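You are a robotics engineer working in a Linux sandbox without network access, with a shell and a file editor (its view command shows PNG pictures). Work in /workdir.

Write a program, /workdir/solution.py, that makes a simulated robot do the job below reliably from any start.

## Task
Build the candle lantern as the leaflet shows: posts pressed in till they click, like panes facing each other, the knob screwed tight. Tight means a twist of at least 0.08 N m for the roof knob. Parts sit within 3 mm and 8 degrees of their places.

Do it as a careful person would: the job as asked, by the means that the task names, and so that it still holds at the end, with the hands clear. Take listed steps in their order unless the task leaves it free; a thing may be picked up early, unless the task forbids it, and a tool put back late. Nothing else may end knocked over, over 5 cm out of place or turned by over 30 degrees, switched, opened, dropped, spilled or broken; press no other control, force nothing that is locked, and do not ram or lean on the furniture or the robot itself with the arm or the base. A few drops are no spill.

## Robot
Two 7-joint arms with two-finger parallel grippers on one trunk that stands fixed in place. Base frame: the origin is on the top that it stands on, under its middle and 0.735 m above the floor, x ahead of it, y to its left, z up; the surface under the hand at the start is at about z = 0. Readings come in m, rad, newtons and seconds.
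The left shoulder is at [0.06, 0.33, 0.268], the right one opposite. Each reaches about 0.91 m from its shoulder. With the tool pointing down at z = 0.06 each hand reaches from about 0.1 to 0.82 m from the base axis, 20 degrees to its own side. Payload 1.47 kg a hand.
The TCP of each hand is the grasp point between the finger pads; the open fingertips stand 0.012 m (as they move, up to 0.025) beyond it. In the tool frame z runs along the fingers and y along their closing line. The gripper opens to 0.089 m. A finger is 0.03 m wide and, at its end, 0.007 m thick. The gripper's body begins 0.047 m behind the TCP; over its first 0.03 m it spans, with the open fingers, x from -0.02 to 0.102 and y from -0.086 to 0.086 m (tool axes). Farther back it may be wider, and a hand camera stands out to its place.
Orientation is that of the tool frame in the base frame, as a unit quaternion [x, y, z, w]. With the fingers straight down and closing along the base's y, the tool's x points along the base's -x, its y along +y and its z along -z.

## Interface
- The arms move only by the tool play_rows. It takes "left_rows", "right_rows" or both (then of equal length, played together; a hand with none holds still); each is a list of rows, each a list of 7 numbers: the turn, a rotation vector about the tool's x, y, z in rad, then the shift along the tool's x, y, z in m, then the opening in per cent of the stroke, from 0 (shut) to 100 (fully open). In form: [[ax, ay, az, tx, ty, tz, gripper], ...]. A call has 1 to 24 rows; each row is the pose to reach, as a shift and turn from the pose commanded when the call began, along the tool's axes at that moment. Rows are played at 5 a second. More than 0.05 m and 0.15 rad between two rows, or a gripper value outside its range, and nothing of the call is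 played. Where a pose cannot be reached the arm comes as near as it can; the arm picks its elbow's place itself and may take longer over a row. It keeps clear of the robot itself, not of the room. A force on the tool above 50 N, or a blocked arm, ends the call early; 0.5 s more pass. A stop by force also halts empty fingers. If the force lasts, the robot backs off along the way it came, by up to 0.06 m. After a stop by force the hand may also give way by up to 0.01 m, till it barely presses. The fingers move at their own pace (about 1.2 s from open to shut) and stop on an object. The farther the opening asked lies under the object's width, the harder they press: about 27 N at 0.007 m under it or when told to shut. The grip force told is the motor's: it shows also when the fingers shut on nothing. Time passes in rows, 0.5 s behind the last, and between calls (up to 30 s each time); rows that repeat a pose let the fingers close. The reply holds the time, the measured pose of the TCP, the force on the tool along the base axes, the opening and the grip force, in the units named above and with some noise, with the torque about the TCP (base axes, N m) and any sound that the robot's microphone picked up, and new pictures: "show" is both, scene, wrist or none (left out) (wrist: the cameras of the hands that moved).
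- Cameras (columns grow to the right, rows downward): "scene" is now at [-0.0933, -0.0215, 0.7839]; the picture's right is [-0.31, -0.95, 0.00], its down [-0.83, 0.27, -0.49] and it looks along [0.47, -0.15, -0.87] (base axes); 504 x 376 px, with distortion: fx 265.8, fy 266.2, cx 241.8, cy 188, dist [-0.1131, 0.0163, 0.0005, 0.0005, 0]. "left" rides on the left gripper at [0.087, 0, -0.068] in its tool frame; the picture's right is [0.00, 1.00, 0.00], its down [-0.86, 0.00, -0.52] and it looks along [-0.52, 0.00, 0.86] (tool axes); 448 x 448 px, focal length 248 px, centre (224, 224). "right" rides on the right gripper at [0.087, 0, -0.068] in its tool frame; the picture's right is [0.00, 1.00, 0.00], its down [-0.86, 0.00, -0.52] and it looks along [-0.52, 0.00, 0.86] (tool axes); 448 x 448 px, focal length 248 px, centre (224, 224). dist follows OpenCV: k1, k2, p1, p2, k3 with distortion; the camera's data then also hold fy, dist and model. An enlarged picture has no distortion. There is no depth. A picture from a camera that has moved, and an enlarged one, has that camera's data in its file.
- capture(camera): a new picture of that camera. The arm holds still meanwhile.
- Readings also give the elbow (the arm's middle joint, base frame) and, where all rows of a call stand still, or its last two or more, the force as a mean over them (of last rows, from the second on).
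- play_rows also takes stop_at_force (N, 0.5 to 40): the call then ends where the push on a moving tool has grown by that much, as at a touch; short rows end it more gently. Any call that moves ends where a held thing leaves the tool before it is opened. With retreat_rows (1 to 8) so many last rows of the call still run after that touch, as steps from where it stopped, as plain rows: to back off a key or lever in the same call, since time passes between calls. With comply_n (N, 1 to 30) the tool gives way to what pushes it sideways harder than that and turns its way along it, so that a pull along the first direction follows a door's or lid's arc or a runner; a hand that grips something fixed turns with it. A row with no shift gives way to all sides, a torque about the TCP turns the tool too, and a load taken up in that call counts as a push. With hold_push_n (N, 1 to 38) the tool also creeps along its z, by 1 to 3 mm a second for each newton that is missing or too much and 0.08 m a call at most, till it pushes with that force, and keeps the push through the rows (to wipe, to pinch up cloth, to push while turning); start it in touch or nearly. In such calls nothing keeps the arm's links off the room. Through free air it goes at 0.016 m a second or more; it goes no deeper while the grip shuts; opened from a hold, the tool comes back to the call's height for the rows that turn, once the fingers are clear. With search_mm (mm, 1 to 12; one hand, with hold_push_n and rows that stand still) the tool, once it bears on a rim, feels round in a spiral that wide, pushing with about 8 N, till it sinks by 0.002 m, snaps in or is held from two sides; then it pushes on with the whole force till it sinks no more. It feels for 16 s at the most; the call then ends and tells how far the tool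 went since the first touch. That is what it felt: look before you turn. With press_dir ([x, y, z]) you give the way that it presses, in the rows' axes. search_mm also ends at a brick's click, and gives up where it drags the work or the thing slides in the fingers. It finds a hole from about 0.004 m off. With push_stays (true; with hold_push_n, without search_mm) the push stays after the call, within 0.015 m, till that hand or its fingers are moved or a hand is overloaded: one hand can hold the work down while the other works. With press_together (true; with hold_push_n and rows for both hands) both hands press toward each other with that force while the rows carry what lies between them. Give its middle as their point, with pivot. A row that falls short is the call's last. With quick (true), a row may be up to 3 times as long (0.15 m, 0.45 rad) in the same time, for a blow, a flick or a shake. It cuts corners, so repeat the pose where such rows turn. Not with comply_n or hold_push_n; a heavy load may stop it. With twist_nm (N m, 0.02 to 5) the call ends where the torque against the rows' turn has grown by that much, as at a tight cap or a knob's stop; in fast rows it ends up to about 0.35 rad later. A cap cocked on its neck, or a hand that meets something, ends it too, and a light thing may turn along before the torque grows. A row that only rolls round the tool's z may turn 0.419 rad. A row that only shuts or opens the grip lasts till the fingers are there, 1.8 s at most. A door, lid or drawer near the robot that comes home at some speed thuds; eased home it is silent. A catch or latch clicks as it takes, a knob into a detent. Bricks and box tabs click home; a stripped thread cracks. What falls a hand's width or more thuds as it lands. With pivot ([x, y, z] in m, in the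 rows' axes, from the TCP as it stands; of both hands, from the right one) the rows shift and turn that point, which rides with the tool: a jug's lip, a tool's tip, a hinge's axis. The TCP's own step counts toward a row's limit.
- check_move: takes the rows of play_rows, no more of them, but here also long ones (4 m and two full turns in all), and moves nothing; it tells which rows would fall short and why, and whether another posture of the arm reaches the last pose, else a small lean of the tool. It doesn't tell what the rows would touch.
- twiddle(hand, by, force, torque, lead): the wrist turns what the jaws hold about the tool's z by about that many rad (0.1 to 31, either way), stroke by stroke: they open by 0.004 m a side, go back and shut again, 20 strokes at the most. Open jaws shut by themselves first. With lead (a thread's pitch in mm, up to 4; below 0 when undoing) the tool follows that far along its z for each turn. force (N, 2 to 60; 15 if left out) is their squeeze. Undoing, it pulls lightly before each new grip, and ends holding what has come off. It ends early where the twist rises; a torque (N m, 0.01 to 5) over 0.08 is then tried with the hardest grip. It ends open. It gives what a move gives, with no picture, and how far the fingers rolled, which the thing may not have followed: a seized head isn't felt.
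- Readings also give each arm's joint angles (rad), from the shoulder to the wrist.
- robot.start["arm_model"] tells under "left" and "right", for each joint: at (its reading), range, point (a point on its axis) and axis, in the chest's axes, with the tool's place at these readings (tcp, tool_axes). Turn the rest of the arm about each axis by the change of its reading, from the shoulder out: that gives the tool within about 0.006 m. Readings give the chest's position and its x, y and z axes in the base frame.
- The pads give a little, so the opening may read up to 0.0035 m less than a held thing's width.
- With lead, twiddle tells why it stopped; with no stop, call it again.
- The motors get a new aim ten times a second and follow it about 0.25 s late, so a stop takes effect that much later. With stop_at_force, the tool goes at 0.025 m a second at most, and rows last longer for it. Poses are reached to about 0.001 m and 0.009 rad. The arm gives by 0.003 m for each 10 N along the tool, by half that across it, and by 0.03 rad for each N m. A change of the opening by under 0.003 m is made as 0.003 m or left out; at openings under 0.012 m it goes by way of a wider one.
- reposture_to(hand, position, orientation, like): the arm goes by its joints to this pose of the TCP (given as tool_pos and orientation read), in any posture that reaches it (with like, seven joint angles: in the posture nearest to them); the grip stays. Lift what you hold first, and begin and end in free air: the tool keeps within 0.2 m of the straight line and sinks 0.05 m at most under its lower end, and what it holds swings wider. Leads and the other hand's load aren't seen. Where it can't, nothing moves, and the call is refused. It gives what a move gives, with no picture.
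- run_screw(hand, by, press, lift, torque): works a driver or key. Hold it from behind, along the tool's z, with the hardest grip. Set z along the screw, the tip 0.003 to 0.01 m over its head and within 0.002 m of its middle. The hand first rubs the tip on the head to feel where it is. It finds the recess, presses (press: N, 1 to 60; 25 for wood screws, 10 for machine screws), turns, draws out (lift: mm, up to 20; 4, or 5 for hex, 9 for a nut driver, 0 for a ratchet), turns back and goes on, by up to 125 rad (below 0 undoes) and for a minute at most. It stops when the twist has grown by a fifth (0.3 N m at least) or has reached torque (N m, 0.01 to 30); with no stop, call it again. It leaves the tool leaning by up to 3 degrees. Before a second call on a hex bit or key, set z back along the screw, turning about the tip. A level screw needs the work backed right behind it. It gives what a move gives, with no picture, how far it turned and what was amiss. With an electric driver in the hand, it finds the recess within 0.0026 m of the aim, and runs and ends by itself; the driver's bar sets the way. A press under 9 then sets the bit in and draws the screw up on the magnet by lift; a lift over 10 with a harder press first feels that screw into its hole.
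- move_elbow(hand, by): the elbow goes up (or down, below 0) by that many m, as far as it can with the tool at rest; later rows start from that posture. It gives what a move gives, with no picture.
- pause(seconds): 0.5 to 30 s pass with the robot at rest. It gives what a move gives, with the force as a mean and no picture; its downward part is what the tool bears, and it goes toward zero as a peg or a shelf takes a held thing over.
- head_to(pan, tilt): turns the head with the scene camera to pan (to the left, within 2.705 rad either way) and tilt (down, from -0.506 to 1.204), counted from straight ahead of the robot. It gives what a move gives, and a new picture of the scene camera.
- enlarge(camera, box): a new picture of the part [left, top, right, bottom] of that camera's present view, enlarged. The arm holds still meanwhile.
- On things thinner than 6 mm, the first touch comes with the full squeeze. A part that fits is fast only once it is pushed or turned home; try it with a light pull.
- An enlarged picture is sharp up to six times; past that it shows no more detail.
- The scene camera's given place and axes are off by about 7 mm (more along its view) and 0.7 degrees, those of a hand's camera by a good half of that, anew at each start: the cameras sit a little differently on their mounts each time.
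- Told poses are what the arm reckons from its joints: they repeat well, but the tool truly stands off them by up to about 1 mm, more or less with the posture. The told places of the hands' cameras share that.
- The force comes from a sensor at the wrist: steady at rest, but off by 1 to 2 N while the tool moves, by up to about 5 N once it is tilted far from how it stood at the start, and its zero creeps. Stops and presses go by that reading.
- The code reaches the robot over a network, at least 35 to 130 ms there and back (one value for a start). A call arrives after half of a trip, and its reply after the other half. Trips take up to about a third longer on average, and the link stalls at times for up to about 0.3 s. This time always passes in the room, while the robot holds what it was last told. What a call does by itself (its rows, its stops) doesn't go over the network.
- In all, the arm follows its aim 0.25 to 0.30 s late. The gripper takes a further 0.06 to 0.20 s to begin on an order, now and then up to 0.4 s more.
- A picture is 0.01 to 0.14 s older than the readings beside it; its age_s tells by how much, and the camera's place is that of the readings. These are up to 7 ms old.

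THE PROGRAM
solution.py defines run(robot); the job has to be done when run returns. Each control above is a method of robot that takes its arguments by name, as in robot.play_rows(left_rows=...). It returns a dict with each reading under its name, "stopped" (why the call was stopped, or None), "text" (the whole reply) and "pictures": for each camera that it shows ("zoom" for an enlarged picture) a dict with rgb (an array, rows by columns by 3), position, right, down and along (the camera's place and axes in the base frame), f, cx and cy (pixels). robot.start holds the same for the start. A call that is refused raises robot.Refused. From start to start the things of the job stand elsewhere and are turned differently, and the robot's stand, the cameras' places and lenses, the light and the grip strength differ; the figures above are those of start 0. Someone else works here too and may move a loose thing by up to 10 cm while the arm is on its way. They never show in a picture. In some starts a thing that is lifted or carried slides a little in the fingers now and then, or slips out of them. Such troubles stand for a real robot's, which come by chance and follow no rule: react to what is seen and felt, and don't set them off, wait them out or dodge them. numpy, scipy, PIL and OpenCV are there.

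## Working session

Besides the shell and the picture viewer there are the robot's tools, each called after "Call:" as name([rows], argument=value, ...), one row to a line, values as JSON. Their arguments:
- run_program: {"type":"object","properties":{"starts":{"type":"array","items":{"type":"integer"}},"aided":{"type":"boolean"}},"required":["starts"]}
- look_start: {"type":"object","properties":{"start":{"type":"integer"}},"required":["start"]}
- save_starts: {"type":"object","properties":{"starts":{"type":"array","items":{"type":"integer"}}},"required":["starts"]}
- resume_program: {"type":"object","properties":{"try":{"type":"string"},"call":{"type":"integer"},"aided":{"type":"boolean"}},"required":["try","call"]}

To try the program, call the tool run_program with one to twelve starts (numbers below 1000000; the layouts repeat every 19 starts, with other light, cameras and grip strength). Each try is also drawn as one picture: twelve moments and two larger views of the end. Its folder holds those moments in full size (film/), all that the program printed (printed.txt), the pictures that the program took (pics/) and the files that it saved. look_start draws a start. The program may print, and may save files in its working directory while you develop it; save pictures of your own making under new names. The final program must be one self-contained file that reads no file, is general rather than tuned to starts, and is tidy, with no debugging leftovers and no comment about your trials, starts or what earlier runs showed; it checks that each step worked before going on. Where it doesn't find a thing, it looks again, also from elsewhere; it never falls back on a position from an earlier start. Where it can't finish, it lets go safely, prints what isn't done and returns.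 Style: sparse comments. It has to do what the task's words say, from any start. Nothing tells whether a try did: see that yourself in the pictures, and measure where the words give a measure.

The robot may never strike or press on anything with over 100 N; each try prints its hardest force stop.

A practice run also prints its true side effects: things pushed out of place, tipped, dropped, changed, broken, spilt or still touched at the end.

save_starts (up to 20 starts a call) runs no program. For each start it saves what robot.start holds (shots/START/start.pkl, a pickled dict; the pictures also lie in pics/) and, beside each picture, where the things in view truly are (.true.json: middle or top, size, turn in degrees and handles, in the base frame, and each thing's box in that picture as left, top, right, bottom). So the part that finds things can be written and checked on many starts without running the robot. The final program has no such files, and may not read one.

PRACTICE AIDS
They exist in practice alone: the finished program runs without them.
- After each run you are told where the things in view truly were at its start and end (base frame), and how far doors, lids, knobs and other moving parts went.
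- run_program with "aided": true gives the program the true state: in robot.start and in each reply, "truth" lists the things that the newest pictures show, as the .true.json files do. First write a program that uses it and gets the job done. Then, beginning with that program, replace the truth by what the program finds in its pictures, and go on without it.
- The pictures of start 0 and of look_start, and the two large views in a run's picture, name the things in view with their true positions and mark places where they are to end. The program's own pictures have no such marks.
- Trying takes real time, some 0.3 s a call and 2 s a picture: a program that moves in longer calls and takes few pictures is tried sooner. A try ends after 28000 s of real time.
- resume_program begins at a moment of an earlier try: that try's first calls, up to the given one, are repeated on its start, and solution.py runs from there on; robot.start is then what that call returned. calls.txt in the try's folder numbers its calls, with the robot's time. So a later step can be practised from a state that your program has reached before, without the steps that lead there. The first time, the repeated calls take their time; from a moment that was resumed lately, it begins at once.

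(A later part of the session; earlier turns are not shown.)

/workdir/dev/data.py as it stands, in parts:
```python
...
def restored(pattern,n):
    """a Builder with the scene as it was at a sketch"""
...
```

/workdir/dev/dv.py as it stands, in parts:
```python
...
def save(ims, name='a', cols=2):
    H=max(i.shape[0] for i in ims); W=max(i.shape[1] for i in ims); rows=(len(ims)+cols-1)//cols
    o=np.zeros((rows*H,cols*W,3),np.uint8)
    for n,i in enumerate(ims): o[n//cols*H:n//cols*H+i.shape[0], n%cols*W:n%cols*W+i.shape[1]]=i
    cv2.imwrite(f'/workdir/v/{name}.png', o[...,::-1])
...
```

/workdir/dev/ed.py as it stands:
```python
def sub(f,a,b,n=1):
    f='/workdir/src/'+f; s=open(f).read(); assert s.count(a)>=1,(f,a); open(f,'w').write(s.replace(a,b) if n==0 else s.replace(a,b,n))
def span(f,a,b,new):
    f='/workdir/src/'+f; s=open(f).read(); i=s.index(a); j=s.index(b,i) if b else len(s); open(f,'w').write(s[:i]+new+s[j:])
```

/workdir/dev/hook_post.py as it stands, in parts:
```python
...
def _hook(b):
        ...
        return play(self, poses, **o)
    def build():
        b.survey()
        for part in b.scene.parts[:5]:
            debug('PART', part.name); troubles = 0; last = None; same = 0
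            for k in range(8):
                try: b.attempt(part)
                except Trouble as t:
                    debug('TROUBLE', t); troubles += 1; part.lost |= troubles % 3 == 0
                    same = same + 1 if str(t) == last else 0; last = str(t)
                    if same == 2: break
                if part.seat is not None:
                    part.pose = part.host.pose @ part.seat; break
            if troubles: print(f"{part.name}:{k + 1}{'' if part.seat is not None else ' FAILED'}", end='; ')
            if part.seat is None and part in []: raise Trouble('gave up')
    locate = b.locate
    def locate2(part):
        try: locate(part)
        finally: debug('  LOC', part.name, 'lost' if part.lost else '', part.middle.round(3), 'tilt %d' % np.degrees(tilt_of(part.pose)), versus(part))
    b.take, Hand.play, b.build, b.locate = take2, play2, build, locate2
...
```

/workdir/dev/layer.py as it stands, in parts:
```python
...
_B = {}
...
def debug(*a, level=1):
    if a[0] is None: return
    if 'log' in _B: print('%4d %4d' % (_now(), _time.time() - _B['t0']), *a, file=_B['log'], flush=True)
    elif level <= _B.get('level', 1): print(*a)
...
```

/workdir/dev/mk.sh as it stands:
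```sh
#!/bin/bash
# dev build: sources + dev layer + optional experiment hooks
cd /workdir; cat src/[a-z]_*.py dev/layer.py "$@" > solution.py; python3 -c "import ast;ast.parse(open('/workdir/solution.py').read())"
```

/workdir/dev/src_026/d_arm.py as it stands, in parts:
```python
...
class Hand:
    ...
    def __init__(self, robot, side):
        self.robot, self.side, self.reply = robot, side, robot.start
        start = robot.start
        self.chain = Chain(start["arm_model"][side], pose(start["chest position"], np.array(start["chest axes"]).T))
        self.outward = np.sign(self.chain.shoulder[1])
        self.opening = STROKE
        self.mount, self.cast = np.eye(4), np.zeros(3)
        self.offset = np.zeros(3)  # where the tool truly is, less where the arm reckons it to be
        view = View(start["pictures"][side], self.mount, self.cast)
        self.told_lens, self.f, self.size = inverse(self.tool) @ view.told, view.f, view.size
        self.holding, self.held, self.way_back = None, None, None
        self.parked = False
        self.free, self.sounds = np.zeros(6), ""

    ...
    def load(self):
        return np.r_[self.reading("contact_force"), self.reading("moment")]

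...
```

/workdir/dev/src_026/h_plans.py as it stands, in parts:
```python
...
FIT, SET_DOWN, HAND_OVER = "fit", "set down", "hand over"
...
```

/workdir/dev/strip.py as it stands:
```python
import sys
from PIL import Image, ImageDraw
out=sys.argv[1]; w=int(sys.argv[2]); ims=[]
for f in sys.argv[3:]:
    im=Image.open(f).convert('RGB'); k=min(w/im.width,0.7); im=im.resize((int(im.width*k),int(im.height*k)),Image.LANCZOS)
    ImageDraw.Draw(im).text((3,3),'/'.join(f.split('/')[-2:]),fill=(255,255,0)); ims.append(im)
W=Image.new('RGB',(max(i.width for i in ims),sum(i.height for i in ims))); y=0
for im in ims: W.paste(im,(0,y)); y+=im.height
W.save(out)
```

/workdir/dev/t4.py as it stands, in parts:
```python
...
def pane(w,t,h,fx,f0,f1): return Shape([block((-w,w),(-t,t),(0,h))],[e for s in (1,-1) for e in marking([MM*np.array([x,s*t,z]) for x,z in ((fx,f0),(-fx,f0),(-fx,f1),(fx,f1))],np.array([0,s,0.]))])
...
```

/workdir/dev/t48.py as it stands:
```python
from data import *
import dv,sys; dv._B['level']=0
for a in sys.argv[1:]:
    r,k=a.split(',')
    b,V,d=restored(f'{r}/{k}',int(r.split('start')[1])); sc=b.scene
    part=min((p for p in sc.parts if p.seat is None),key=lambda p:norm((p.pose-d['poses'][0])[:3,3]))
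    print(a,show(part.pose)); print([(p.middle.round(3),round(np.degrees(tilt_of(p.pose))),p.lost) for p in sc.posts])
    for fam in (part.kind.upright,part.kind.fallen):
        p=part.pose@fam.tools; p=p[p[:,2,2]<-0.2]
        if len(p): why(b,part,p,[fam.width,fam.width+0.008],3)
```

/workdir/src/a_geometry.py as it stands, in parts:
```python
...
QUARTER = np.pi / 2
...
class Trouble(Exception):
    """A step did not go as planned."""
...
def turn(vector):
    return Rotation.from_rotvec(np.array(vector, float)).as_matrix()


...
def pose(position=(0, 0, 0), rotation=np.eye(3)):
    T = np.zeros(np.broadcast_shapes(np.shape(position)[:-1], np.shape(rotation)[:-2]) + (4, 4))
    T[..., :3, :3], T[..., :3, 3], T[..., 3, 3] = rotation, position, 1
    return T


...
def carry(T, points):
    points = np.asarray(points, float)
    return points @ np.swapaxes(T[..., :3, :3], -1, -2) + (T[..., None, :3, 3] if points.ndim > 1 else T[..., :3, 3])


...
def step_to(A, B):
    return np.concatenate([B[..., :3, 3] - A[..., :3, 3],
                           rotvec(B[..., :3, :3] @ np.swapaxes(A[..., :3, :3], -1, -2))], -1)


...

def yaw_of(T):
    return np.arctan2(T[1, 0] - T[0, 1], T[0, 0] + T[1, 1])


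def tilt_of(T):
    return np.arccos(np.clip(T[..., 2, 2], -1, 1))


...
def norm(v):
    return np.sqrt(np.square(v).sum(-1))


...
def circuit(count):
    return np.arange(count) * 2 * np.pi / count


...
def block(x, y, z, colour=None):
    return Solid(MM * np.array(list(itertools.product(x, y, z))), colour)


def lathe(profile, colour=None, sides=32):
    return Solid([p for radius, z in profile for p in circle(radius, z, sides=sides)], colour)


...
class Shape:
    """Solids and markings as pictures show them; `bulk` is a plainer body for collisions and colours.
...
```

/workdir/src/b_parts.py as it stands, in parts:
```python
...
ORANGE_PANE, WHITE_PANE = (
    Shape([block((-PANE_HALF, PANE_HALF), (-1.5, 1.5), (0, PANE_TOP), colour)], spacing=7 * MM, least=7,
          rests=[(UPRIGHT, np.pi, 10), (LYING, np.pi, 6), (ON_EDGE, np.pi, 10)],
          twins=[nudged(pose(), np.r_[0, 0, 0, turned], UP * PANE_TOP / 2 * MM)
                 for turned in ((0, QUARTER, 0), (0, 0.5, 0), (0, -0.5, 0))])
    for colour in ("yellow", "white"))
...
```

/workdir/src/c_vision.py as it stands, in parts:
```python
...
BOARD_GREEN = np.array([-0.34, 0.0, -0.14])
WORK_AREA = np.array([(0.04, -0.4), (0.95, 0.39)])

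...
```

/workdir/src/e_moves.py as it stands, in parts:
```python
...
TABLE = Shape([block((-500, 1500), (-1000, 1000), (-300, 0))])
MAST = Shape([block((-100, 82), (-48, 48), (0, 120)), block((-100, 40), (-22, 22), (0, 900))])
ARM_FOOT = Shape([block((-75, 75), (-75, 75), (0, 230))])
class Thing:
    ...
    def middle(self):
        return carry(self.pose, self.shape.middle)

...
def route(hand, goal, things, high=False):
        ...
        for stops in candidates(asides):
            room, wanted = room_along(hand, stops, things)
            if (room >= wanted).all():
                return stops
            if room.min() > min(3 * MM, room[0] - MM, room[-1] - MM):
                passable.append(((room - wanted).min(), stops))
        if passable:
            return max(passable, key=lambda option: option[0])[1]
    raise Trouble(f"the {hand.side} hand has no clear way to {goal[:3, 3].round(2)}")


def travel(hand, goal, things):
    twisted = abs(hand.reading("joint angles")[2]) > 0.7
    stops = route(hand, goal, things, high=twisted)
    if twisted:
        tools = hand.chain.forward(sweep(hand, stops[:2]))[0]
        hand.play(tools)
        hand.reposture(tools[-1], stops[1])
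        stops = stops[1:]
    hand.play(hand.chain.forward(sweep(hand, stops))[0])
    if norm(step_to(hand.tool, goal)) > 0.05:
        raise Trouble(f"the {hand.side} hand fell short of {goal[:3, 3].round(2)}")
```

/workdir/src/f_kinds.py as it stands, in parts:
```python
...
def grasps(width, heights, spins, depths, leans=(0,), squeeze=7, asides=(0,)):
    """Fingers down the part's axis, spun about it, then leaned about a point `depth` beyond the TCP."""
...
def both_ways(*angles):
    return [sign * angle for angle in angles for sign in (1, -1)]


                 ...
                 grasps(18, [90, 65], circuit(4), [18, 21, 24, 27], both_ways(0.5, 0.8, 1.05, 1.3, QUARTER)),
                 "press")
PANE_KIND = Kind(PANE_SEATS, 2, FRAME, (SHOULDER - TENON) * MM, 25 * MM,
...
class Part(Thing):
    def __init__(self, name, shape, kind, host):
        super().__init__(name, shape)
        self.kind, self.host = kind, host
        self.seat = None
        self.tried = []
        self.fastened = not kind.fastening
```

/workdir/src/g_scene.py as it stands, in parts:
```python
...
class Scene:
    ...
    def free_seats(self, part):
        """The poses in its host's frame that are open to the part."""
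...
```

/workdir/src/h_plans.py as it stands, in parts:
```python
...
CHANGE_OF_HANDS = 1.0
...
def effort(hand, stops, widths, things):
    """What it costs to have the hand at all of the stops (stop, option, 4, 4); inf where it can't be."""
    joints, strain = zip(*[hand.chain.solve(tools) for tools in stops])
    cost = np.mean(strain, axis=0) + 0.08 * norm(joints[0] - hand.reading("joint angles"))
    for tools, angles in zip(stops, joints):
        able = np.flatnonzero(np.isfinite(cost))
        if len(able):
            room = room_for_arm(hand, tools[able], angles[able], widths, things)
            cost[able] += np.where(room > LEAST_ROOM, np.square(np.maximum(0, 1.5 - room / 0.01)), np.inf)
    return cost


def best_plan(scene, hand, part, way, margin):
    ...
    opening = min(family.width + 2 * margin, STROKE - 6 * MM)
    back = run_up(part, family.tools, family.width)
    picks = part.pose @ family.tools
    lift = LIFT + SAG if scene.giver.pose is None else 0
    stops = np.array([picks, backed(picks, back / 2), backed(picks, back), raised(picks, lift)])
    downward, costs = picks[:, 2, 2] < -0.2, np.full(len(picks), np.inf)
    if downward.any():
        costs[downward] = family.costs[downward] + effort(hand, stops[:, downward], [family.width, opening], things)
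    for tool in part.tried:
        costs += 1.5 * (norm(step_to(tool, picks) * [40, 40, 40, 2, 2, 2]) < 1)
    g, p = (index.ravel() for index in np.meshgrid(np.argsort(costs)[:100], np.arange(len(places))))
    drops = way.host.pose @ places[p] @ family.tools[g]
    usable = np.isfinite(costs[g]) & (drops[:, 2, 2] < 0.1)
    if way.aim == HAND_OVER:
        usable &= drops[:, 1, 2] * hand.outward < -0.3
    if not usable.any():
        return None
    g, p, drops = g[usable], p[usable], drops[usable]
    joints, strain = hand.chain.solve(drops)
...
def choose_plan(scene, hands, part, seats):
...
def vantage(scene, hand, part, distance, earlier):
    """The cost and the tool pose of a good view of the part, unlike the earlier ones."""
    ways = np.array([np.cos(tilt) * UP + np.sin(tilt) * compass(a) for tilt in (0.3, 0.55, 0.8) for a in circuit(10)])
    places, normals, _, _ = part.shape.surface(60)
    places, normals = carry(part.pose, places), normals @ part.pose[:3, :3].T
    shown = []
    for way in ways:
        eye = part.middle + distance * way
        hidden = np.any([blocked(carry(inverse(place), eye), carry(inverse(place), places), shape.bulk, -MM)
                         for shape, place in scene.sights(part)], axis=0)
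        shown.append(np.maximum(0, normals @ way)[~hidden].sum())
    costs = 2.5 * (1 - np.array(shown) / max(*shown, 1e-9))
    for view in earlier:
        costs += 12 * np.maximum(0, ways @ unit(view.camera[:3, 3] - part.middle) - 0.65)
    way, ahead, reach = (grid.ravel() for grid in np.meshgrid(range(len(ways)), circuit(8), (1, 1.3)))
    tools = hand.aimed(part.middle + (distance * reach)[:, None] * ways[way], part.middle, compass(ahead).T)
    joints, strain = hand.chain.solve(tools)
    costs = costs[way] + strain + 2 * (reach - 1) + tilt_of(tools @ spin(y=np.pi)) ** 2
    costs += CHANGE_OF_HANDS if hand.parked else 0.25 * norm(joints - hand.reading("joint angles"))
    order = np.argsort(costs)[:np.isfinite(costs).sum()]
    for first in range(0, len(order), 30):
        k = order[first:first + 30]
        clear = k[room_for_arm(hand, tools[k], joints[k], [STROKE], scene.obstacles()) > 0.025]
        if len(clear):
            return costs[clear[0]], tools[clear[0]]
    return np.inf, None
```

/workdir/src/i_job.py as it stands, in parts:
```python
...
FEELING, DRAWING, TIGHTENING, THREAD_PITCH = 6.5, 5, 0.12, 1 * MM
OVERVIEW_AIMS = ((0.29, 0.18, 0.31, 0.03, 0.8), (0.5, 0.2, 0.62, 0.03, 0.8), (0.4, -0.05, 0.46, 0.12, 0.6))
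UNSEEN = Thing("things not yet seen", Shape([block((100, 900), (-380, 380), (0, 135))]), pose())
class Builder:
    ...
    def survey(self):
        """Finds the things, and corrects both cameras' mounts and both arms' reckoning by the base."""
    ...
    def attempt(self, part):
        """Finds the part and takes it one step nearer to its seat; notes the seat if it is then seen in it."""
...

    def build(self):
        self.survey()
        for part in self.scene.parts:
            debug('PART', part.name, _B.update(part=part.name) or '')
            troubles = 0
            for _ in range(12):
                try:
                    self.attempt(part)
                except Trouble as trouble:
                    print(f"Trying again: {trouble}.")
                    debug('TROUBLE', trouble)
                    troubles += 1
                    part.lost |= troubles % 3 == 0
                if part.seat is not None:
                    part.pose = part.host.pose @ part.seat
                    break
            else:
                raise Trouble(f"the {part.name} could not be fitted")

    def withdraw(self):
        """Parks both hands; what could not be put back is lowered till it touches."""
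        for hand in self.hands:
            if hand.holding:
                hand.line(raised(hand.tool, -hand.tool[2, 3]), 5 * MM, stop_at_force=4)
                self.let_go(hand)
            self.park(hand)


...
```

View /workdir/v/a.png

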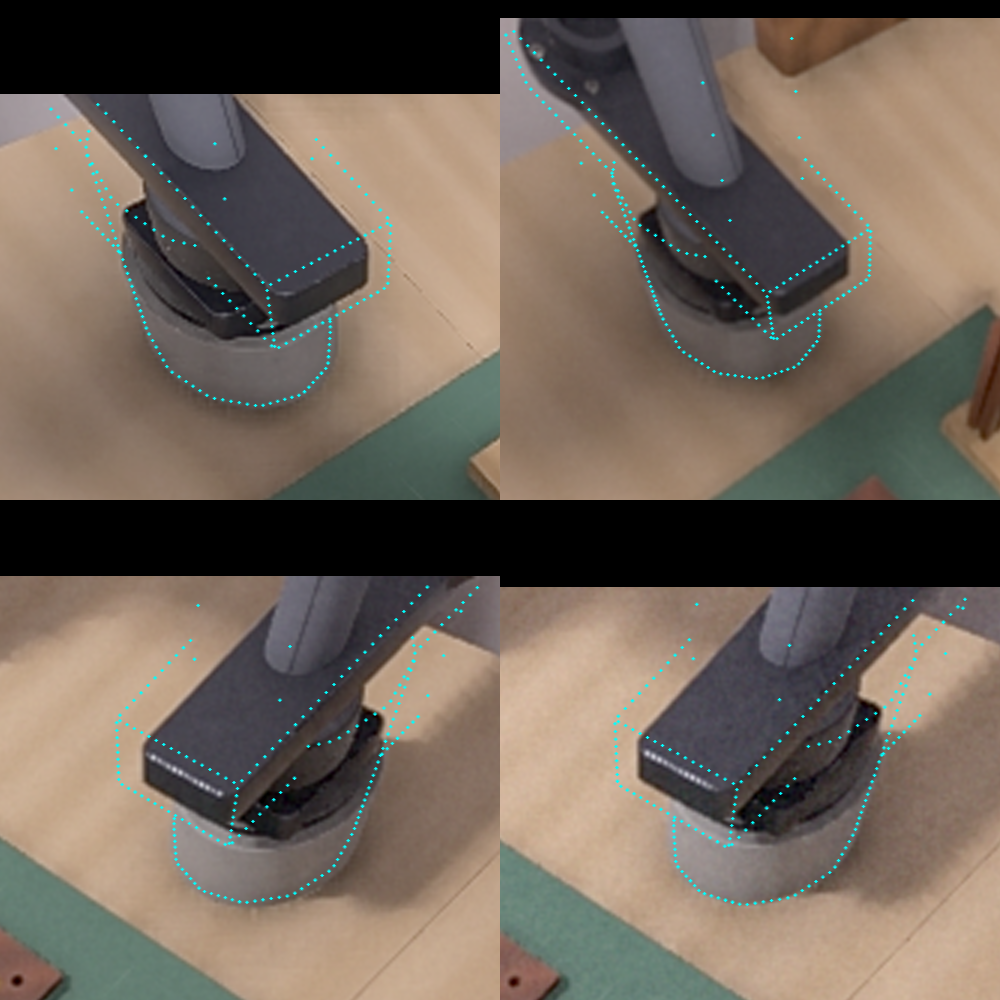

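```bash
cd /workdir/dev && python3 - <<'E'
from ed import *
sub('e_moves.py','MAST = Shape([block((-100, 82), (-48, 48), (0, 120)), block((-100, 40), (-22, 22), (0, 900))])',
'''MAST = Shape([lathe(((52, 0), (52, 100)), sides=12), block((-100, 80), (-32, 32), (85, 120)),
              block((-100, 40), (-22, 22), (0, 900))])''')
sub('c_vision.py','WORK_AREA = np.array([(0.04, -0.4)','WORK_AREA = np.array([(0.02, -0.4)')
sub('f_kinds.py','''                 "press")''','''                 "press", (grasps(18, [40, 25, 103], circuit(4), [18, 21, 24], both_ways(1.05, 1.3, QUARTER, 1.85, 2.1)),))''')
sub('a_geometry.py','def yaw_of(T):','''def repeats(poses, earlier, within):
    """For each pose, how many of the earlier ones are that near to it and turned much alike."""
    return sum(norm(step_to(T, poses) / np.repeat([within, 0.5], 3)) < 1 for T in earlier)


def yaw_of(T):''')
sub('d_arm.py','        self.parked = False\n','        self.parked, self.missed = False, []\n')
sub('e_moves.py','''    raise Trouble(f"the {hand.side} hand has no clear way''','''    hand.missed.append(goal)
    raise Trouble(f"the {hand.side} hand has no clear way''')
sub('e_moves.py','''        raise Trouble(f"the {hand.side} hand fell short''','''        hand.missed.append(goal)
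        raise Trouble(f"the {hand.side} hand fell short''')
sub('h_plans.py','''    for tool in part.tried:
        costs += 1.5 * (norm(step_to(tool, picks) * [40, 40, 40, 2, 2, 2]) < 1)
''','''    costs += 1.5 * repeats(picks, part.tried, 0.025)
''')
sub('h_plans.py','''    for tools, angles in zip(stops, joints):
''','''    for tools, angles in zip(stops, joints):
        cost += 2 * repeats(tools, hand.missed, 0.06)
''')
sub('h_plans.py','''    costs += CHANGE_OF_HANDS if hand.parked''','''    costs += 2 * repeats(tools, hand.missed, 0.12)
    costs += CHANGE_OF_HANDS if hand.parked''')
sub('f_kinds.py','        self.tried = []\n','        self.attempts, self.troubles, self.tried = 0, 0, []\n')
span('i_job.py','    def build(self):','    def withdraw','''    def build(self):
        """Fits the parts in order; where one gives trouble twice, another like it has its turn."""
        self.survey()
        for _, alike in itertools.groupby(self.scene.parts, key=lambda part: part.shape):
            waiting = list(alike)
            while waiting:
                part = min(waiting, key=lambda part: part.troubles // 2)
                debug(*(('PART', part.name, _B.update(part=part.name, now=part) or '') if _B.get('now') is not part else (None,)))
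                if part.attempts == MOST_ATTEMPTS:
                    raise Trouble(f"the {part.name} could not be fitted")
                part.attempts += 1
                try:
                    self.attempt(part)
                except Trouble as trouble:
                    print(f"Trying again: {trouble}.")
                    debug('TROUBLE', trouble)
                    part.troubles += 1
                    part.lost |= part.troubles % 3 == 0
                if part.seat is not None:
                    part.pose = part.host.pose @ part.seat
                    waiting.remove(part)

''')
sub('i_job.py','OVERVIEW_AIMS =','MOST_ATTEMPTS = 12\nOVERVIEW_AIMS =')
E
grep -B12 -m1 "fell short" ../runs/030_start220/log.txt | cut -c1-180; awk '$2>735 && $2<762' ../runs/030_start220/calls.txt | tr '\n' ';'
OMP_NUM_THREADS=1 python3 t44.py 030_start218,k030,post 030_start220,k017,post 030_start216,k014,post
```

```text
 701 1356      find post p [176.6 110.3  22.6] rv [  44.8 -103.2  -87.4] gain 3096 ratio 0.53 support 0.39 
 701 1356      find post p [ 79.  185.5   7.2] rv [ -48.6   88.3 -104.5] gain 2686 ratio 0.46 support 0.34 
 701 1357      find post p [ 80.  187.2   6.8] rv [-23.5  88.7 -81. ] gain 1188 ratio 0.19 support 0.23 
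 701 1357      find post p [ 78.7 186.    9.2] rv [ -78.2   81.7 -123.7] gain 2271 ratio 0.35 support 0.22 
 701 1357      find post p [ 78.9 185.4   7.2] rv [ -48.7   88.1 -104.8] gain 2703 ratio 0.46 support 0.34 
 701 1358      find post p [ 77.6 186.3   4.5] rv [ -48.4   91.4 -101.7] gain 2429 ratio 0.39 support 0.27 
 701 1358      find post p [ 83.4 181.8   7.9] rv [ -48.7   88.2 -104.4] gain 2893 ratio 0.49 support 0.33 
 701 1359      find post p [ 78.8 185.6   6.9] rv [ -48.3   88.4 -104.3] gain 2662 ratio 0.45 support 0.34 
 701 1359      find post p [ 80.2 184.8  12.5] rv [ -51.2   86.1 -107.2] gain 2237 ratio 0.38 support 0.26 
 701 1359      find post p [ 74.2 189.2   6. ] rv [ -48.1   88.3 -104.4] gain 2112 ratio 0.35 support 0.34 
 701 1359    found post p [175.6 111.   23.4] rv [  45.1 -103.4  -87.3] support 0.40 TRUE off [0.4 2.3 0.1] tilt 96
 758 1400   LOC post  [0.128 0.147 0.016] tilt 97 TRUE off [0.4 2.3 0.1] tilt 96
 758 1400 TROUBLE the right hand fell short of [0.16 0.16 0.14]
303 736.2 s play_rows;304 737.3 s play_rows;305 737.4 s enlarge;306 742.9 s play_rows;307 747.9 s play_rows;308 749.4 s play_rows;309 754.6 s play_rows;310 758.3 s play_rows;311 759.6 s play_rows;030_start218 k030 post [0.097 0.041 0.019] > set down right 6.4 lean 5 [ 0.565 -0.3    0.019] tilt 100 > set down right 3.5 lean 40 [ 0.418 -0.072  0.077] tilt 0 > fit right 0.0 lean 0 [ 0.418 -0.072  0.077] tilt 0 20 s
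030_start220 k017 post [0.16  0.056 0.071] > fit right 0.1 lean 0 [0.419 0.014 0.077] tilt 0 0 s
030_start216 k014 post [0.149 0.055 0.072] NONE 4 s
```

```bash
cd /workdir/dev && cat > t50.py <<'E'
from data import *
import dv,sys; dv._B['level']=0
for r in sys.argv[1:]:
    k=sorted(glob.glob(f'/workdir/runs/{r}/k*.pkl'))[-1].split('/')[-1][:4]
    b,V,d=restored(f'{r}/{k}',int(r.split('start')[1])); sc=b.scene
    for part in sc.posts:
        if part.seat is not None or part.middle[0]>0.4: continue
        seats=sc.free_seats(part); out=[r,part.middle.round(3)]
        for h in b.hands:
            c,t=vantage(sc,h,part,0.22,[]); out+=[h.side,round(c,1),t[:3,3].round(2)]
        for _ in range(4):
            try: plan=choose_plan(sc,b.hands,part,seats)
            except Trouble as e: out.append('NONE'); break
            pick=part.pose@plan.grasp; part.pose=plan.host.pose@plan.place
            out+=['>',plan.aim,plan.hand.side,'%.1f'%plan.cost,'lean %d'%(180-np.degrees(tilt_of(pick))),part.middle.round(3)]
            if plan.aim==FIT: break
        print(*out)
E
OMP_NUM_THREADS=1 python3 t50.py 030_start216 030_start220; cd ..; grep -h "fell short\|no clear way\|cannot reach" runs/02[5-9]*/log.txt runs/03*/log.txt runs/02[5-6]*/printed.txt 2>/dev/null | sed 's/.*TROUBLE//' | sort | uniq -c
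```

```text
030_start216 [0.149 0.056 0.071] left 0.5 [0.2  0.08 0.18] right 0.3 [0.2  0.03 0.18] > set down right 1.0 lean 17 [ 0.503 -0.073  0.077] > fit right -0.1 lean 0 [ 0.503 -0.073  0.077]
030_start220 [0.21  0.057 0.071] left 0.4 [0.26 0.03 0.18] right 0.4 [0.26 0.03 0.18] > fit right 0.1 lean 10 [0.419 0.013 0.076]
030_start220 [0.129 0.147 0.016] left 0.9 [0.14 0.12 0.14] right 0.7 [0.16 0.16 0.14] > set down right 5.0 lean 10 [ 0.565 -0.3    0.016] > set down right 3.9 lean 37 [ 0.419 -0.071  0.076] > fit left -0.2 lean 0 [ 0.419 -0.071  0.076]
      1  the left hand has no clear way to [-0.01  0.13  0.07]
      4  the left hand has no clear way to [-0.03  0.13  0.12]
      1  the right hand fell short of [ 0.46 -0.19  0.13]
      3  the right hand fell short of [0.16 0.16 0.14]
```

```bash
cd /workdir && python3 - <<'E'
s=open('dev/hook_drop.py').read()
i=s.index('    def build():'); j=s.index('    locate = b.locate')
s=s[:i]+'''    real = b.build
    def build():
        g = globals(); say = print; g['print'] = lambda *a, **k: None; g['MOST_ATTEMPTS'] = 8
        try: real()
        finally:
            del g['print']
            print('; '.join(f"{p.name}:{p.attempts}{'' if p.seat is not None else ' FAILED'}" for p in b.scene.parts if p.troubles))
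'''+s[j:]
import re
s=re.sub(r"_P = .*","_P = {'candle': 0.0, 'post': 0.5, 'orange pane': 0.6, 'white pane': 0.6, 'roof': 0.4, 'knob': 0.7}",s)
open('dev/hook_drop.py','w').write(s)
E
rm dev/hook_post.py; dev/mk.sh dev/hook_drop.py
```

```text
(no output)
```

Call:
run_program(starts=[221,222,223,224,225,226,227,228], aided=true)

```text
start 221: the program ran to its end; ended at 1641 s after 792 calls; force stops 0; side effects: none; picture: runs/031_start221/film.png
truly, at the start (base frame, m): red candle middle [0.335, -0.05, 0.018], turned 0.0 degrees; orange lantern pane middle [0.62, -0.092, 0.059], turned 0.0 degrees; orange lantern pane middle [0.735, 0.038, 0.059], turned 0.0 degrees; white lantern pane middle [0.735, -0.092, 0.059], turned 0.0 degrees; white lantern pane middle [0.62, 0.038, 0.059], turned 0.0 degrees; lantern roof middle [0.2, -0.08, 0.035], turned 0.0 degrees; lantern post middle [0.16, 0.055, 0.071], turned 0.0 degrees; lantern post middle [0.22, 0.055, 0.071], turned 0.0 degrees; lantern post middle [0.28, 0.055, 0.071], turned 0.0 degrees; lantern post middle [0.34, 0.055, 0.071], turned 0.0 degrees; roof knob middle [0.139, 0.106, 0.025], turned -52.0 degrees; lantern base middle [0.46, -0.03, 0.022], turned 0.0 degrees; green work board middle [0.46, -0.02, 0.014], turned 0.0 degrees; lantern leaflet middle [0.775, 0.25, 0.133], turned -1.0 degrees
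truly, at the end (base frame, m): red candle middle [0.46, -0.03, 0.038], turned 11.0 degrees; orange lantern pane middle [0.459, -0.073, 0.079], turned 0.0 degrees; orange lantern pane middle [0.459, 0.011, 0.079], turned 0.0 degrees; white lantern pane middle [0.786, -0.023, 0.011], turned 9.0 degrees; white lantern pane middle [0.501, -0.03, 0.079], turned -90.0 degrees; lantern roof middle [0.2, -0.08, 0.035], turned 0.0 degrees; lantern post middle [0.418, -0.072, 0.077], turned 0.0 degrees; lantern post middle [0.502, -0.072, 0.077], turned 90.0 degrees; lantern post middle [0.502, 0.012, 0.077], turned 0.0 degrees; lantern post middle [0.418, 0.012, 0.077], turned 0.0 degrees; roof knob middle [0.139, 0.106, 0.025], turned -52.0 degrees
post:2; post:2; orange pane:3; white pane:8 FAILED
Stopped: the white pane could not be fitted.
Not done: white pane, roof, knob.

start 222: the program ran to its end; ended at 1383 s after 716 calls; force stops 0; side effects: none; picture: runs/031_start222/film.png
truly, at the start (base frame, m): red candle middle [0.288, 0.138, 0.015], turned 77.0 degrees; orange lantern pane middle [0.62, -0.092, 0.059], turned 0.0 degrees; orange lantern pane middle [0.735, 0.038, 0.059], turned 0.0 degrees; white lantern pane middle [0.735, -0.092, 0.059], turned 0.0 degrees; white lantern pane middle [0.62, 0.038, 0.059], turned 0.0 degrees; lantern roof middle [0.2, -0.08, 0.035], turned 0.0 degrees; lantern post middle [0.16, 0.055, 0.071], turned 0.0 degrees; lantern post middle [0.22, 0.055, 0.071], turned 0.0 degrees; lantern post middle [0.28, 0.055, 0.071], turned 0.0 degrees; lantern post middle [0.34, 0.055, 0.071], turned 0.0 degrees; roof knob middle [0.565, 0.212, 0.013], turned -35.0 degrees; lantern base middle [0.46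, -0.03, 0.022], turned 0.0 degrees; green work board middle [0.46, -0.02, 0.014], turned 0.0 degrees
truly, at the end (base frame, m): orange lantern pane middle [0.46, -0.072, 0.079], turned 0.0 degrees; white lantern pane middle [0.418, -0.03, 0.079], turned -90.0 degrees; lantern roof middle [0.46, -0.03, 0.155], turned 1.0 degrees; lantern post middle [0.418, -0.072, 0.077], turned 0.0 degrees; lantern post middle [0.418, 0.012, 0.077], turned 0.0 degrees; lantern post middle [0.502, -0.072, 0.077], turned 90.0 degrees; roof knob middle [0.46, -0.03, 0.187], turned 177.0 degrees
post:2; roof:2; knob:4
The lantern is built.

start 223: the program ran to its end; ended at 1386 s after 650 calls; force stops 0; side effects: none; picture: runs/031_start223/film.png
truly, at the start (base frame, m): red candle middle [0.335, -0.05, 0.018], turned 0.0 degrees; orange lantern pane middle [0.62, -0.092, 0.059], turned 0.0 degrees; orange lantern pane middle [0.735, 0.038, 0.059], turned 0.0 degrees; white lantern pane middle [0.735, -0.092, 0.059], turned 0.0 degrees; white lantern pane middle [0.62, 0.038, 0.059], turned 0.0 degrees; lantern roof middle [0.2, -0.08, 0.035], turned 0.0 degrees; lantern post middle [0.16, 0.055, 0.071], turned 0.0 degrees; lantern post middle [0.22, 0.055, 0.071], turned 0.0 degrees; lantern post middle [0.28, 0.055, 0.071], turned 0.0 degrees; lantern post middle [0.34, 0.055, 0.071], turned 0.0 degrees; roof knob middle [0.331, 0.213, 0.016], turned -116.0 degrees; lantern base middle [0.46, -0.03, 0.022], turned 0.0 degrees; green work board middle [0.46, -0.02, 0.014], turned 0.0 degrees
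truly, at the end (base frame, m): red candle middle [0.46, -0.029, 0.038], turned 1.0 degrees; orange lantern pane middle [0.501, -0.03, 0.079], turned 90.0 degrees; orange lantern pane middle [0.718, -0.003, 0.021], turned 1.0 degrees; white lantern pane middle [0.735, -0.087, 0.058], turned 0.0 degrees; white lantern pane middle [0.62, 0.038, 0.059], turned 0.0 degrees; lantern roof middle [0.2, -0.08, 0.035], turned 0.0 degrees; lantern post middle [0.502, 0.012, 0.077], turned 90.0 degrees; lantern post middle [0.418, 0.012, 0.077], turned 0.0 degrees; lantern post middle [0.418, -0.072, 0.077], turned 0.0 degrees; lantern post middle [0.502, -0.072, 0.077], turned 0.0 degrees; roof knob middle [0.331, 0.213, 0.016], turned -116.0 degrees
post:2; post:2; post:3; orange pane:2; orange pane:8 FAILED
Stopped: the orange pane could not be fitted.
Not done: orange pane, white pane, white pane, roof, knob.

start 224: the program ran to its end; ended at 1680 s after 786 calls; force stops 0; side effects: none; picture: runs/031_start224/film.png
truly, at the start (base frame, m): red candle middle [0.539, 0.121, 0.018], turned -87.0 degrees; orange lantern pane middle [0.62, -0.092, 0.059], turned 0.0 degrees; orange lantern pane middle [0.735, 0.038, 0.059], turned 0.0 degrees; white lantern pane middle [0.735, -0.092, 0.059], turned 0.0 degrees; white lantern pane middle [0.62, 0.038, 0.059], turned 0.0 degrees; lantern roof middle [0.2, -0.08, 0.035], turned 0.0 degrees; lantern post middle [0.16, 0.055, 0.071], turned 0.0 degrees; lantern post middle [0.22, 0.055, 0.071], turned 0.0 degrees; lantern post middle [0.28, 0.055, 0.071], turned 0.0 degrees; lantern post middle [0.34, 0.055, 0.071], turned 0.0 degrees; roof knob middle [0.325, -0.13, 0.025], turned 0.0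 degrees; lantern base middle [0.46, -0.03, 0.022], turned 0.0 degrees; green work board middle [0.46, -0.02, 0.014], turned 0.0 degrees
truly, at the end (base frame, m): red candle middle [0.461, -0.029, 0.038], turned -106.0 degrees; orange lantern pane middle [0.46, -0.071, 0.079], turned 0.0 degrees; orange lantern pane middle [0.46, 0.012, 0.079], turned 0.0 degrees; white lantern pane middle [0.418, -0.03, 0.079], turned -90.0 degrees; white lantern pane middle [0.502, -0.03, 0.079], turned -90.0 degrees; lantern roof middle [0.461, -0.03, 0.155], turned 1.0 degrees; lantern post middle [0.502, 0.012, 0.077], turned 0.0 degrees; lantern post middle [0.418, 0.012, 0.077], turned -90.0 degrees; lantern post middle [0.502, -0.072, 0.077], turned -90.0 degrees; lantern post middle [0.418, -0.072, 0.077], turned 0.0 degrees; roof knob middle [0.461, -0.03, 0.187], turned 13.0 degrees
post:3; post:3; post:2; orange pane:2; roof:2
The lantern is built.

start 225: the program ran to its end; ended at 1309 s after 616 calls; force stops 0; side effects: none; picture: runs/031_start225/film.png
truly, at the start (base frame, m): red candle middle [0.381, 0.185, 0.009], turned 98.0 degrees; orange lantern pane middle [0.62, -0.092, 0.059], turned 0.0 degrees; orange lantern pane middle [0.735, 0.038, 0.059], turned 0.0 degrees; white lantern pane middle [0.735, -0.092, 0.059], turned 0.0 degrees; white lantern pane middle [0.62, 0.038, 0.059], turned 0.0 degrees; lantern roof middle [0.2, -0.08, 0.035], turned 0.0 degrees; lantern post middle [0.16, 0.055, 0.071], turned 0.0 degrees; lantern post middle [0.22, 0.055, 0.071], turned 0.0 degrees; lantern post middle [0.28, 0.055, 0.071], turned 0.0 degrees; lantern post middle [0.34, 0.055, 0.071], turned 0.0 degrees; roof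 knob middle [0.325, -0.13, 0.025], turned 0.0 degrees; lantern base middle [0.46, -0.03, 0.022], turned 0.0 degrees; green work board middle [0.46, -0.02, 0.014], turned 0.0 degrees
truly, at the end (base frame, m): red candle middle [0.46, -0.03, 0.038], turned 68.0 degrees; orange lantern pane middle [0.46, 0.012, 0.079], turned 0.0 degrees; orange lantern pane middle [0.65, 0.054, 0.056], turned 0.0 degrees; white lantern pane middle [0.735, -0.092, 0.059], turned 0.0 degrees; white lantern pane middle [0.62, 0.037, 0.058], turned 0.0 degrees; lantern roof middle [0.2, -0.08, 0.035], turned 0.0 degrees; lantern post middle [0.418, -0.072, 0.077], turned -90.0 degrees; lantern post middle [0.502, -0.072, 0.077], turned 90.0 degrees; lantern post middle [0.502, 0.012, 0.077], turned -90.0 degrees; lantern post middle [0.418, 0.012, 0.077], turned 0.0 degrees; roof knob middle [0.325, -0.13, 0.025], turned 0.0 degrees
candle:2; post:2; post:2; post:2; orange pane:8 FAILED
Stopped: the orange pane could not be fitted.
Not done: orange pane, white pane, white pane, roof, knob.

start 226: the program ran to its end; ended at 1446 s after 719 calls; force stops 0; side effects: none; picture: runs/031_start226/film.png
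truly, at the start (base frame, m): red candle middle [0.412, 0.137, 0.015], turned -24.0 degrees; orange lantern pane middle [0.62, -0.092, 0.059], turned 0.0 degrees; orange lantern pane middle [0.735, 0.038, 0.059], turned 0.0 degrees; white lantern pane middle [0.735, -0.092, 0.059], turned 0.0 degrees; white lantern pane middle [0.62, 0.038, 0.059], turned 0.0 degrees; lantern roof middle [0.2, -0.08, 0.035], turned 0.0 degrees; lantern post middle [0.16, 0.055, 0.071], turned 0.0 degrees; lantern post middle [0.22, 0.055, 0.071], turned 0.0 degrees; lantern post middle [0.28, 0.055, 0.071], turned 0.0 degrees; lantern post middle [0.34, 0.055, 0.071], turned 0.0 degrees; roof knob middle [0.299, 0.113, 0.025], turned -108.0 degrees; lantern base middle [0.46, -0.03, 0.022], turned 0.0 degrees; green work board middle [0.46, -0.02, 0.014], turned 0.0 degrees
truly, at the end (base frame, m): orange lantern pane middle [0.461, -0.072, 0.079], turned 180.0 degrees; white lantern pane middle [0.418, -0.03, 0.079], turned 90.0 degrees; lantern roof middle [0.461, -0.031, 0.155], turned 1.0 degrees; lantern post middle [0.502, -0.072, 0.077], turned 0.0 degrees; lantern post middle [0.418, 0.012, 0.077], turned 0.0 degrees; lantern post middle [0.418, -0.072, 0.077], turned 0.0 degrees; roof knob middle [0.461, -0.031, 0.187], turned -33.0 degrees
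orange pane:2; orange pane:2; knob:5
The lantern is built.

start 227: the program ran to its end; ended at 2323 s after 1069 calls; force stops 0; side effects: none; picture: runs/031_start227/film.png
truly, at the start (base frame, m): red candle middle [0.335, -0.05, 0.018], turned 0.0 degrees; orange lantern pane middle [0.62, -0.092, 0.059], turned 0.0 degrees; orange lantern pane middle [0.735, 0.038, 0.059], turned 0.0 degrees; white lantern pane middle [0.735, -0.092, 0.059], turned 0.0 degrees; white lantern pane middle [0.62, 0.038, 0.059], turned 0.0 degrees; lantern roof middle [0.338, 0.156, 0.033], turned -6.0 degrees; lantern post middle [0.16, 0.055, 0.071], turned 0.0 degrees; lantern post middle [0.22, 0.055, 0.071], turned 0.0 degrees; lantern post middle [0.28, 0.055, 0.071], turned 0.0 degrees; lantern post middle [0.34, 0.055, 0.071], turned 0.0 degrees; roof knob middle [0.325, -0.13, 0.025], turned 0.0 degrees; lantern base middle [0.46, -0.03, 0.022], turned 0.0 degrees; green work board middle [0.46, -0.02, 0.014], turned 0.0 degrees
truly, at the end (base frame, m): orange lantern pane middle [0.418, -0.03, 0.079], turned -90.0 degrees; white lantern pane middle [0.46, -0.072, 0.079], turned 0.0 degrees; lantern roof middle [0.46, -0.03, 0.155], turned 1.0 degrees; lantern post middle [0.418, 0.012, 0.077], turned 0.0 degrees; lantern post middle [0.418, -0.072, 0.077], turned 0.0 degrees; lantern post middle [0.502, -0.072, 0.077], turned 89.0 degrees; roof knob middle [0.46, -0.03, 0.187], turned 118.0 degrees
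post:4; post:2; orange pane:2; orange pane:2; white pane:2; white pane:2; roof:2; knob:5
The lantern is built.

start 228: the program ran to its end; ended at 1749 s after 840 calls; force stops 0; side effects: none; picture: runs/031_start228/film.png
truly, at the start (base frame, m): red candle middle [0.385, -0.05, 0.018], turned 0.0 degrees; orange lantern pane middle [0.67, -0.092, 0.059], turned 0.0 degrees; orange lantern pane middle [0.785, 0.038, 0.059], turned 0.0 degrees; white lantern pane middle [0.785, -0.092, 0.059], turned 0.0 degrees; white lantern pane middle [0.67, 0.038, 0.059], turned 0.0 degrees; lantern roof middle [0.25, -0.08, 0.035], turned 0.0 degrees; lantern post middle [0.21, 0.055, 0.071], turned 0.0 degrees; lantern post middle [0.27, 0.055, 0.071], turned 0.0 degrees; lantern post middle [0.33, 0.055, 0.071], turned 0.0 degrees; lantern post middle [0.39, 0.055, 0.071], turned 0.0 degrees; roof knob middle [0.375, -0.13, 0.025], turned 0.0 degrees; lantern base middle [0.51, -0.03, 0.022], turned 0.0 degrees; green work board middle [0.51, -0.02, 0.014], turned 0.0 degrees; lantern leaflet middle [0.82, 0.263, 0.133], turned 5.0 degrees
truly, at the end (base frame, m): orange lantern pane middle [0.469, -0.03, 0.079], turned -90.0 degrees; white lantern pane middle [0.51, -0.072, 0.079], turned 0.0 degrees; lantern roof middle [0.51, -0.03, 0.155], turned 1.0 degrees; lantern post middle [0.552, -0.072, 0.077], turned -180.0 degrees; lantern post middle [0.468, 0.012, 0.077], turned 0.0 degrees; lantern post middle [0.468, -0.072, 0.077], turned 0.0 degrees; roof knob middle [0.51, -0.03, 0.187], turned 11.0 degrees
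post:3; post:2; orange pane:2; orange pane:2; white pane:2; knob:3
The lantern is built.
```

```bash
cd /workdir && cp dev/final_026.py solution.py; W=700 dev/lg2.sh 031_start221 031_start223 031_start225 031_start226 031_start227 | grep -v "^post"; python3 dev/strip.py v/a.png 900 $(for r in 221 223 225; do ls runs/031_start$r/k*find*.jpg | tail -1; done)
```

```text
=== 031_start221
=== 031_start223
=== 031_start225
=== 031_start226
=== 031_start227
```

View /workdir/v/a.png

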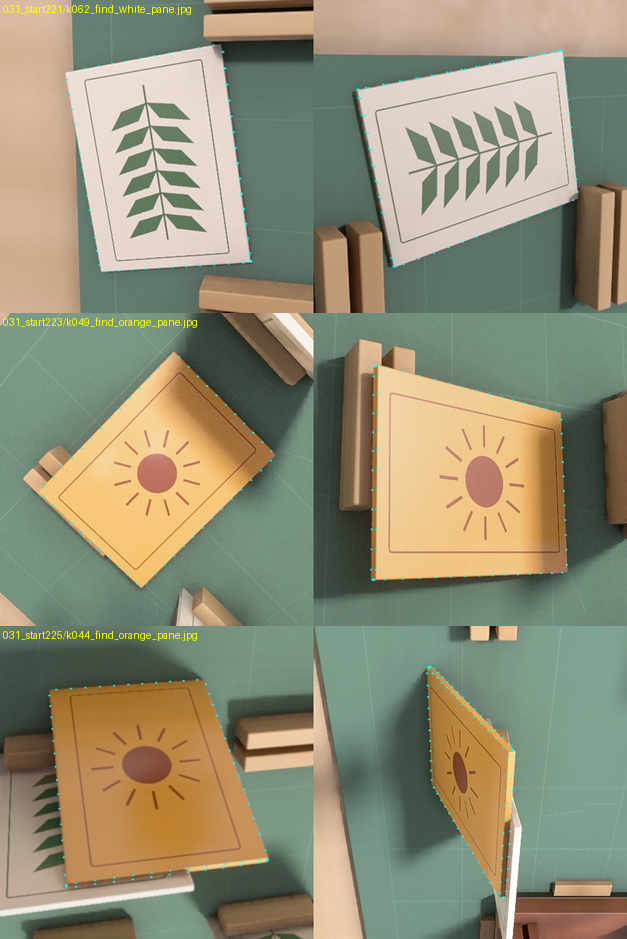

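```bash
cd /workdir/dev && sed -i "s/g\['print'\] = lambda \*a, \*\*k: None/g['print'] = lambda *a, **k: say(*a, **k) if k else None/" hook_drop.py && cat > t51.py <<'E'
from data import *
import sys
for r in sys.argv[1:]:
    out=[]
    for f in sorted(glob.glob(f'/workdir/runs/{r}/k*pane.pkl'))[-22:]:
        d=pickle.load(open(f,'rb')); T=d['poses'][0]
        out.append(os.path.basename(f)[:9]+(' -' if T is None else ' %s'%(carry(T,WHITE_PANE.middle)*1000).round().astype(int)))
    print(r,'; '.join(out))
E
python3 t51.py 031_start221 031_start223 031_start225;  OMP_NUM_THREADS=1 python3 t44.py "031_start221,k062,white pane" "031_start223,k049,orange pane" "031_start225,k044,orange pane"; python3 t48.py 031_start225,k044 031_start223,k049 | grep -v "^\[("
```

```text
031_start221 k041_find [620  37  58]; k042_conf [620  37  58]; k043_hand [503 -32 218]; k044_conf [503 -31  79]; k045_find [735 -92  58]; k046_conf [735 -92  59]; k047_find [734 -40  20]; k048_find [788 -23  10]; k049_find [788 -23  11]; k050_find [754 -11  60]; k051_find [788 -23  10]; k052_find [788 -24  10]; k053_find -; k054_find [788 -23  11]; k055_find [788 -23  10]; k056_find [788 -23  11]; k057_find [788 -23  10]; k058_find [788 -23  10]; k059_find [788 -23  10]; k060_find -; k061_find [788 -23  11]; k062_find [787 -23  10]
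031_start223 k029_find [620 -92  58]; k030_conf [620 -92  59]; k031_find [637 -91  59]; k032_conf [637 -91  59]; k033_hand [504 -32 217]; k034_conf [502 -30  78]; k035_find [735  38  59]; k036_conf [735  38  58]; k037_find [718  -3  22]; k038_conf [718  -3  22]; k039_find [718  -2  21]; k040_conf [718  -2  21]; k041_find [718  -3  21]; k042_conf [718  -3  21]; k043_find [718  -2  21]; k044_conf [718  -2  21]; k045_find [718  -2  21]; k046_conf [718  -2  21]; k047_find [718  -3  22]; k048_conf [718  -3  22]; k049_find [718  -2  21]; k050_conf [718  -2  21]
031_start225 k032_find [621 -92  58]; k033_conf [620 -92  58]; k034_hand [461  12 218]; k035_conf [461  12  79]; k036_find [735  38  58]; k037_conf [735  38  59]; k038_find [650  55  57]; k039_find [650  55  56]; k040_find [650  55  56]; k041_find [650  55  56]; k042_find [650  55  56]; k043_find [650  55  56]; k044_find [650  55  56]
031_start221 k062 white pane [ 0.787 -0.023  0.011] > slide right 9.6 lean 22 [ 0.687 -0.023  0.011] tilt 89 > hand over right 6.0 lean 0 [ 0.42  -0.005  0.285] tilt 45 2 s
031_start223 k049 orange pane [ 0.718 -0.002  0.021] > hand over right 5.4 lean 12 [ 0.42  -0.005  0.285] tilt 45 1 s
031_start225 k044 orange pane [0.65  0.055 0.056] NONE 1 s
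031_start225,k044 p [650.43  72.19  10.17] rv [20.86 -0.11 -0.05]
left reachable 58 of 108 best room [-1.3 -1.3 -1.3] strain [0.   0.   0.02] tool z [ 0.15  0.35 -0.92] x [ 0.99 -0.05  0.14]
      post [40.   1.3 40. ]
      white pane [-1.3 -1.3 -1.3]
right reachable 50 of 108 best room [-1.3 -1.3 -1.4] strain [0.   0.   0.03] tool z [ 0.15  0.35 -0.92] x [ 0.99 -0.05  0.14]
      white pane [-1.3 -1.3 -1.4]
left reachable 56 of 56 best room [-60.  -60.  -62.5] strain [0. 0. 0.] tool z [-0.   -0.93 -0.36] x [-0.   -0.36  0.93]
      leaflet [-60.  -60.  -62.5]
      white pane [-1.3 -1.3 -1.4]
right reachable 0 of 56 best room [-4.6 -7.1 -9. ] strain [inf inf inf] tool z [-0.   -0.93 -0.36] x [-0.   -0.36  0.93]
      leaflet [-4.6 -7.1 -9. ]
      white pane [ 3.3  7.2 10. ]
031_start223,k049 p [718.66 -50.82  10.64] rv [   1.51 -112.43 -139.58]
left reachable 40 of 60 best room [-93.4 -93.4 -93.7] strain [0. 0. 0.] tool z [ 0.32 -0.93 -0.2 ] x [-0.95 -0.31 -0.07]
      table [-13.2 -13.2 -13.1]
      board [-13.5 -13.5 -13.6]
      leaflet [-93.4 -93.4 -93.7]
      white pane [ 5.5 14.   3.5]
      holder [-5.  -5.  -5.7]
      holder [ 2.1 13.3 -2.1]
right reachable 0 of 60 best room [-13.4 -13.3 -13.4] strain [inf inf inf] tool z [ 0.02 -0.98 -0.21] x [1.   0.02 0.  ]
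      table [-11.1 -11.  -11.1]
      board [-13.4 -13.3 -13.4]
      leaflet [-10.6 -10.8 -10.4]
      holder [-4.8 -3.9 -5.7]
left reachable 0 of 56 best room [-3.6 -3.6 -3.6] strain [inf inf inf] tool z [ 0.    0.21 -0.98] x [-0.02  0.98  0.21]
      board [-2.   2.   4.9]
      white pane [-3.6 -3.6 -3.6]
right reachable 40 of 56 best room [6.6 5.6 5.1] strain [0.46 0.82 0.84] tool z [ 0.    0.21 -0.98] x [ 0.02 -0.98 -0.21]
```

```bash
cd /workdir && ls v pics | head -40; cat dev/leafrect.py; ls runs | head -12; grep -n "" runs/031_start223/calls.txt | tail -32 | awk '{printf "%s %s %s; ", $1,$2,$4}'
```

```text
pics:

v:
a.png
b.png
check_106_110.png
hidden_panes.png
m.png
m116.png
import pickle,glob,cv2,numpy as np
from PIL import Image
ims=[Image.open(f'leaf{k:02d}.png').rotate(180) for k in range(12)]
W=Image.new('RGB',(448*4,448*3))
for i,im in enumerate(ims): W.paste(im,((i%4)*448,(i//4)*448))
W.save('/workdir/v/a.png')
002_start1
003_start1
004_start1
005_start1
006_start1
007_start1
008_start10
008_start14
008_start16
008_start3
008_start6
008_start9
619:619 1296.9 play_rows; 620:620 1299.1 reposture_to; 621:621 1302.2 play_rows; 622:622 1303.3 play_rows; 623:623 1303.4 capture; 624:624 1306.4 play_rows; 625:625 1307.5 play_rows; 626:626 1307.6 capture; 627:627 1324.5 play_rows; 628:628 1325.6 play_rows; 629:629 1325.7 enlarge; 630:630 1329.8 play_rows; 631:631 1330.9 play_rows; 632:632 1331.1 enlarge; 633:633 1338.4 play_rows; 634:634 1343.1 play_rows; 635:635 1348.4 play_rows; 636:636 1352.5 play_rows; 637:637 1353.7 play_rows; 638:638 1353.9 enlarge; 639:639 1358.9 play_rows; 640:640 1360.0 play_rows; 641:641 1360.1 enlarge; 642:642 1364.9 play_rows; 643:643 1366.0 play_rows; 644:644 1366.2 enlarge; 645:645 1373.1 play_rows; 646:646 1375.1 play_rows; 647:647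 1376.2 play_rows; 648:648 1376.4 enlarge; 649:649 1382.0 play_rows; 650:650 1385.8 play_rows; 
```

Call:
save_starts(starts=[221,223,225])

```text
shots/221: start.pkl, pics/000_scene.true.json, pics/000_right.true.json, pics/000_left.true.json
shots/223: start.pkl, pics/000_scene.true.json, pics/000_right.true.json, pics/000_left.true.json
shots/225: start.pkl, pics/000_scene.true.json, pics/000_right.true.json, pics/000_left.true.json
```

```bash
cd /workdir && d=$(dirname $(ls runs/*/leaf00.png | tail -1)); echo $d; cd $d && python3 /workdir/dev/leafrect.py && python3 -c "
from PIL import Image
im=Image.open('/workdir/v/a.png'); im.resize((1200,900)).save('/workdir/v/a.png')"
```

```text
runs/004_start1
```

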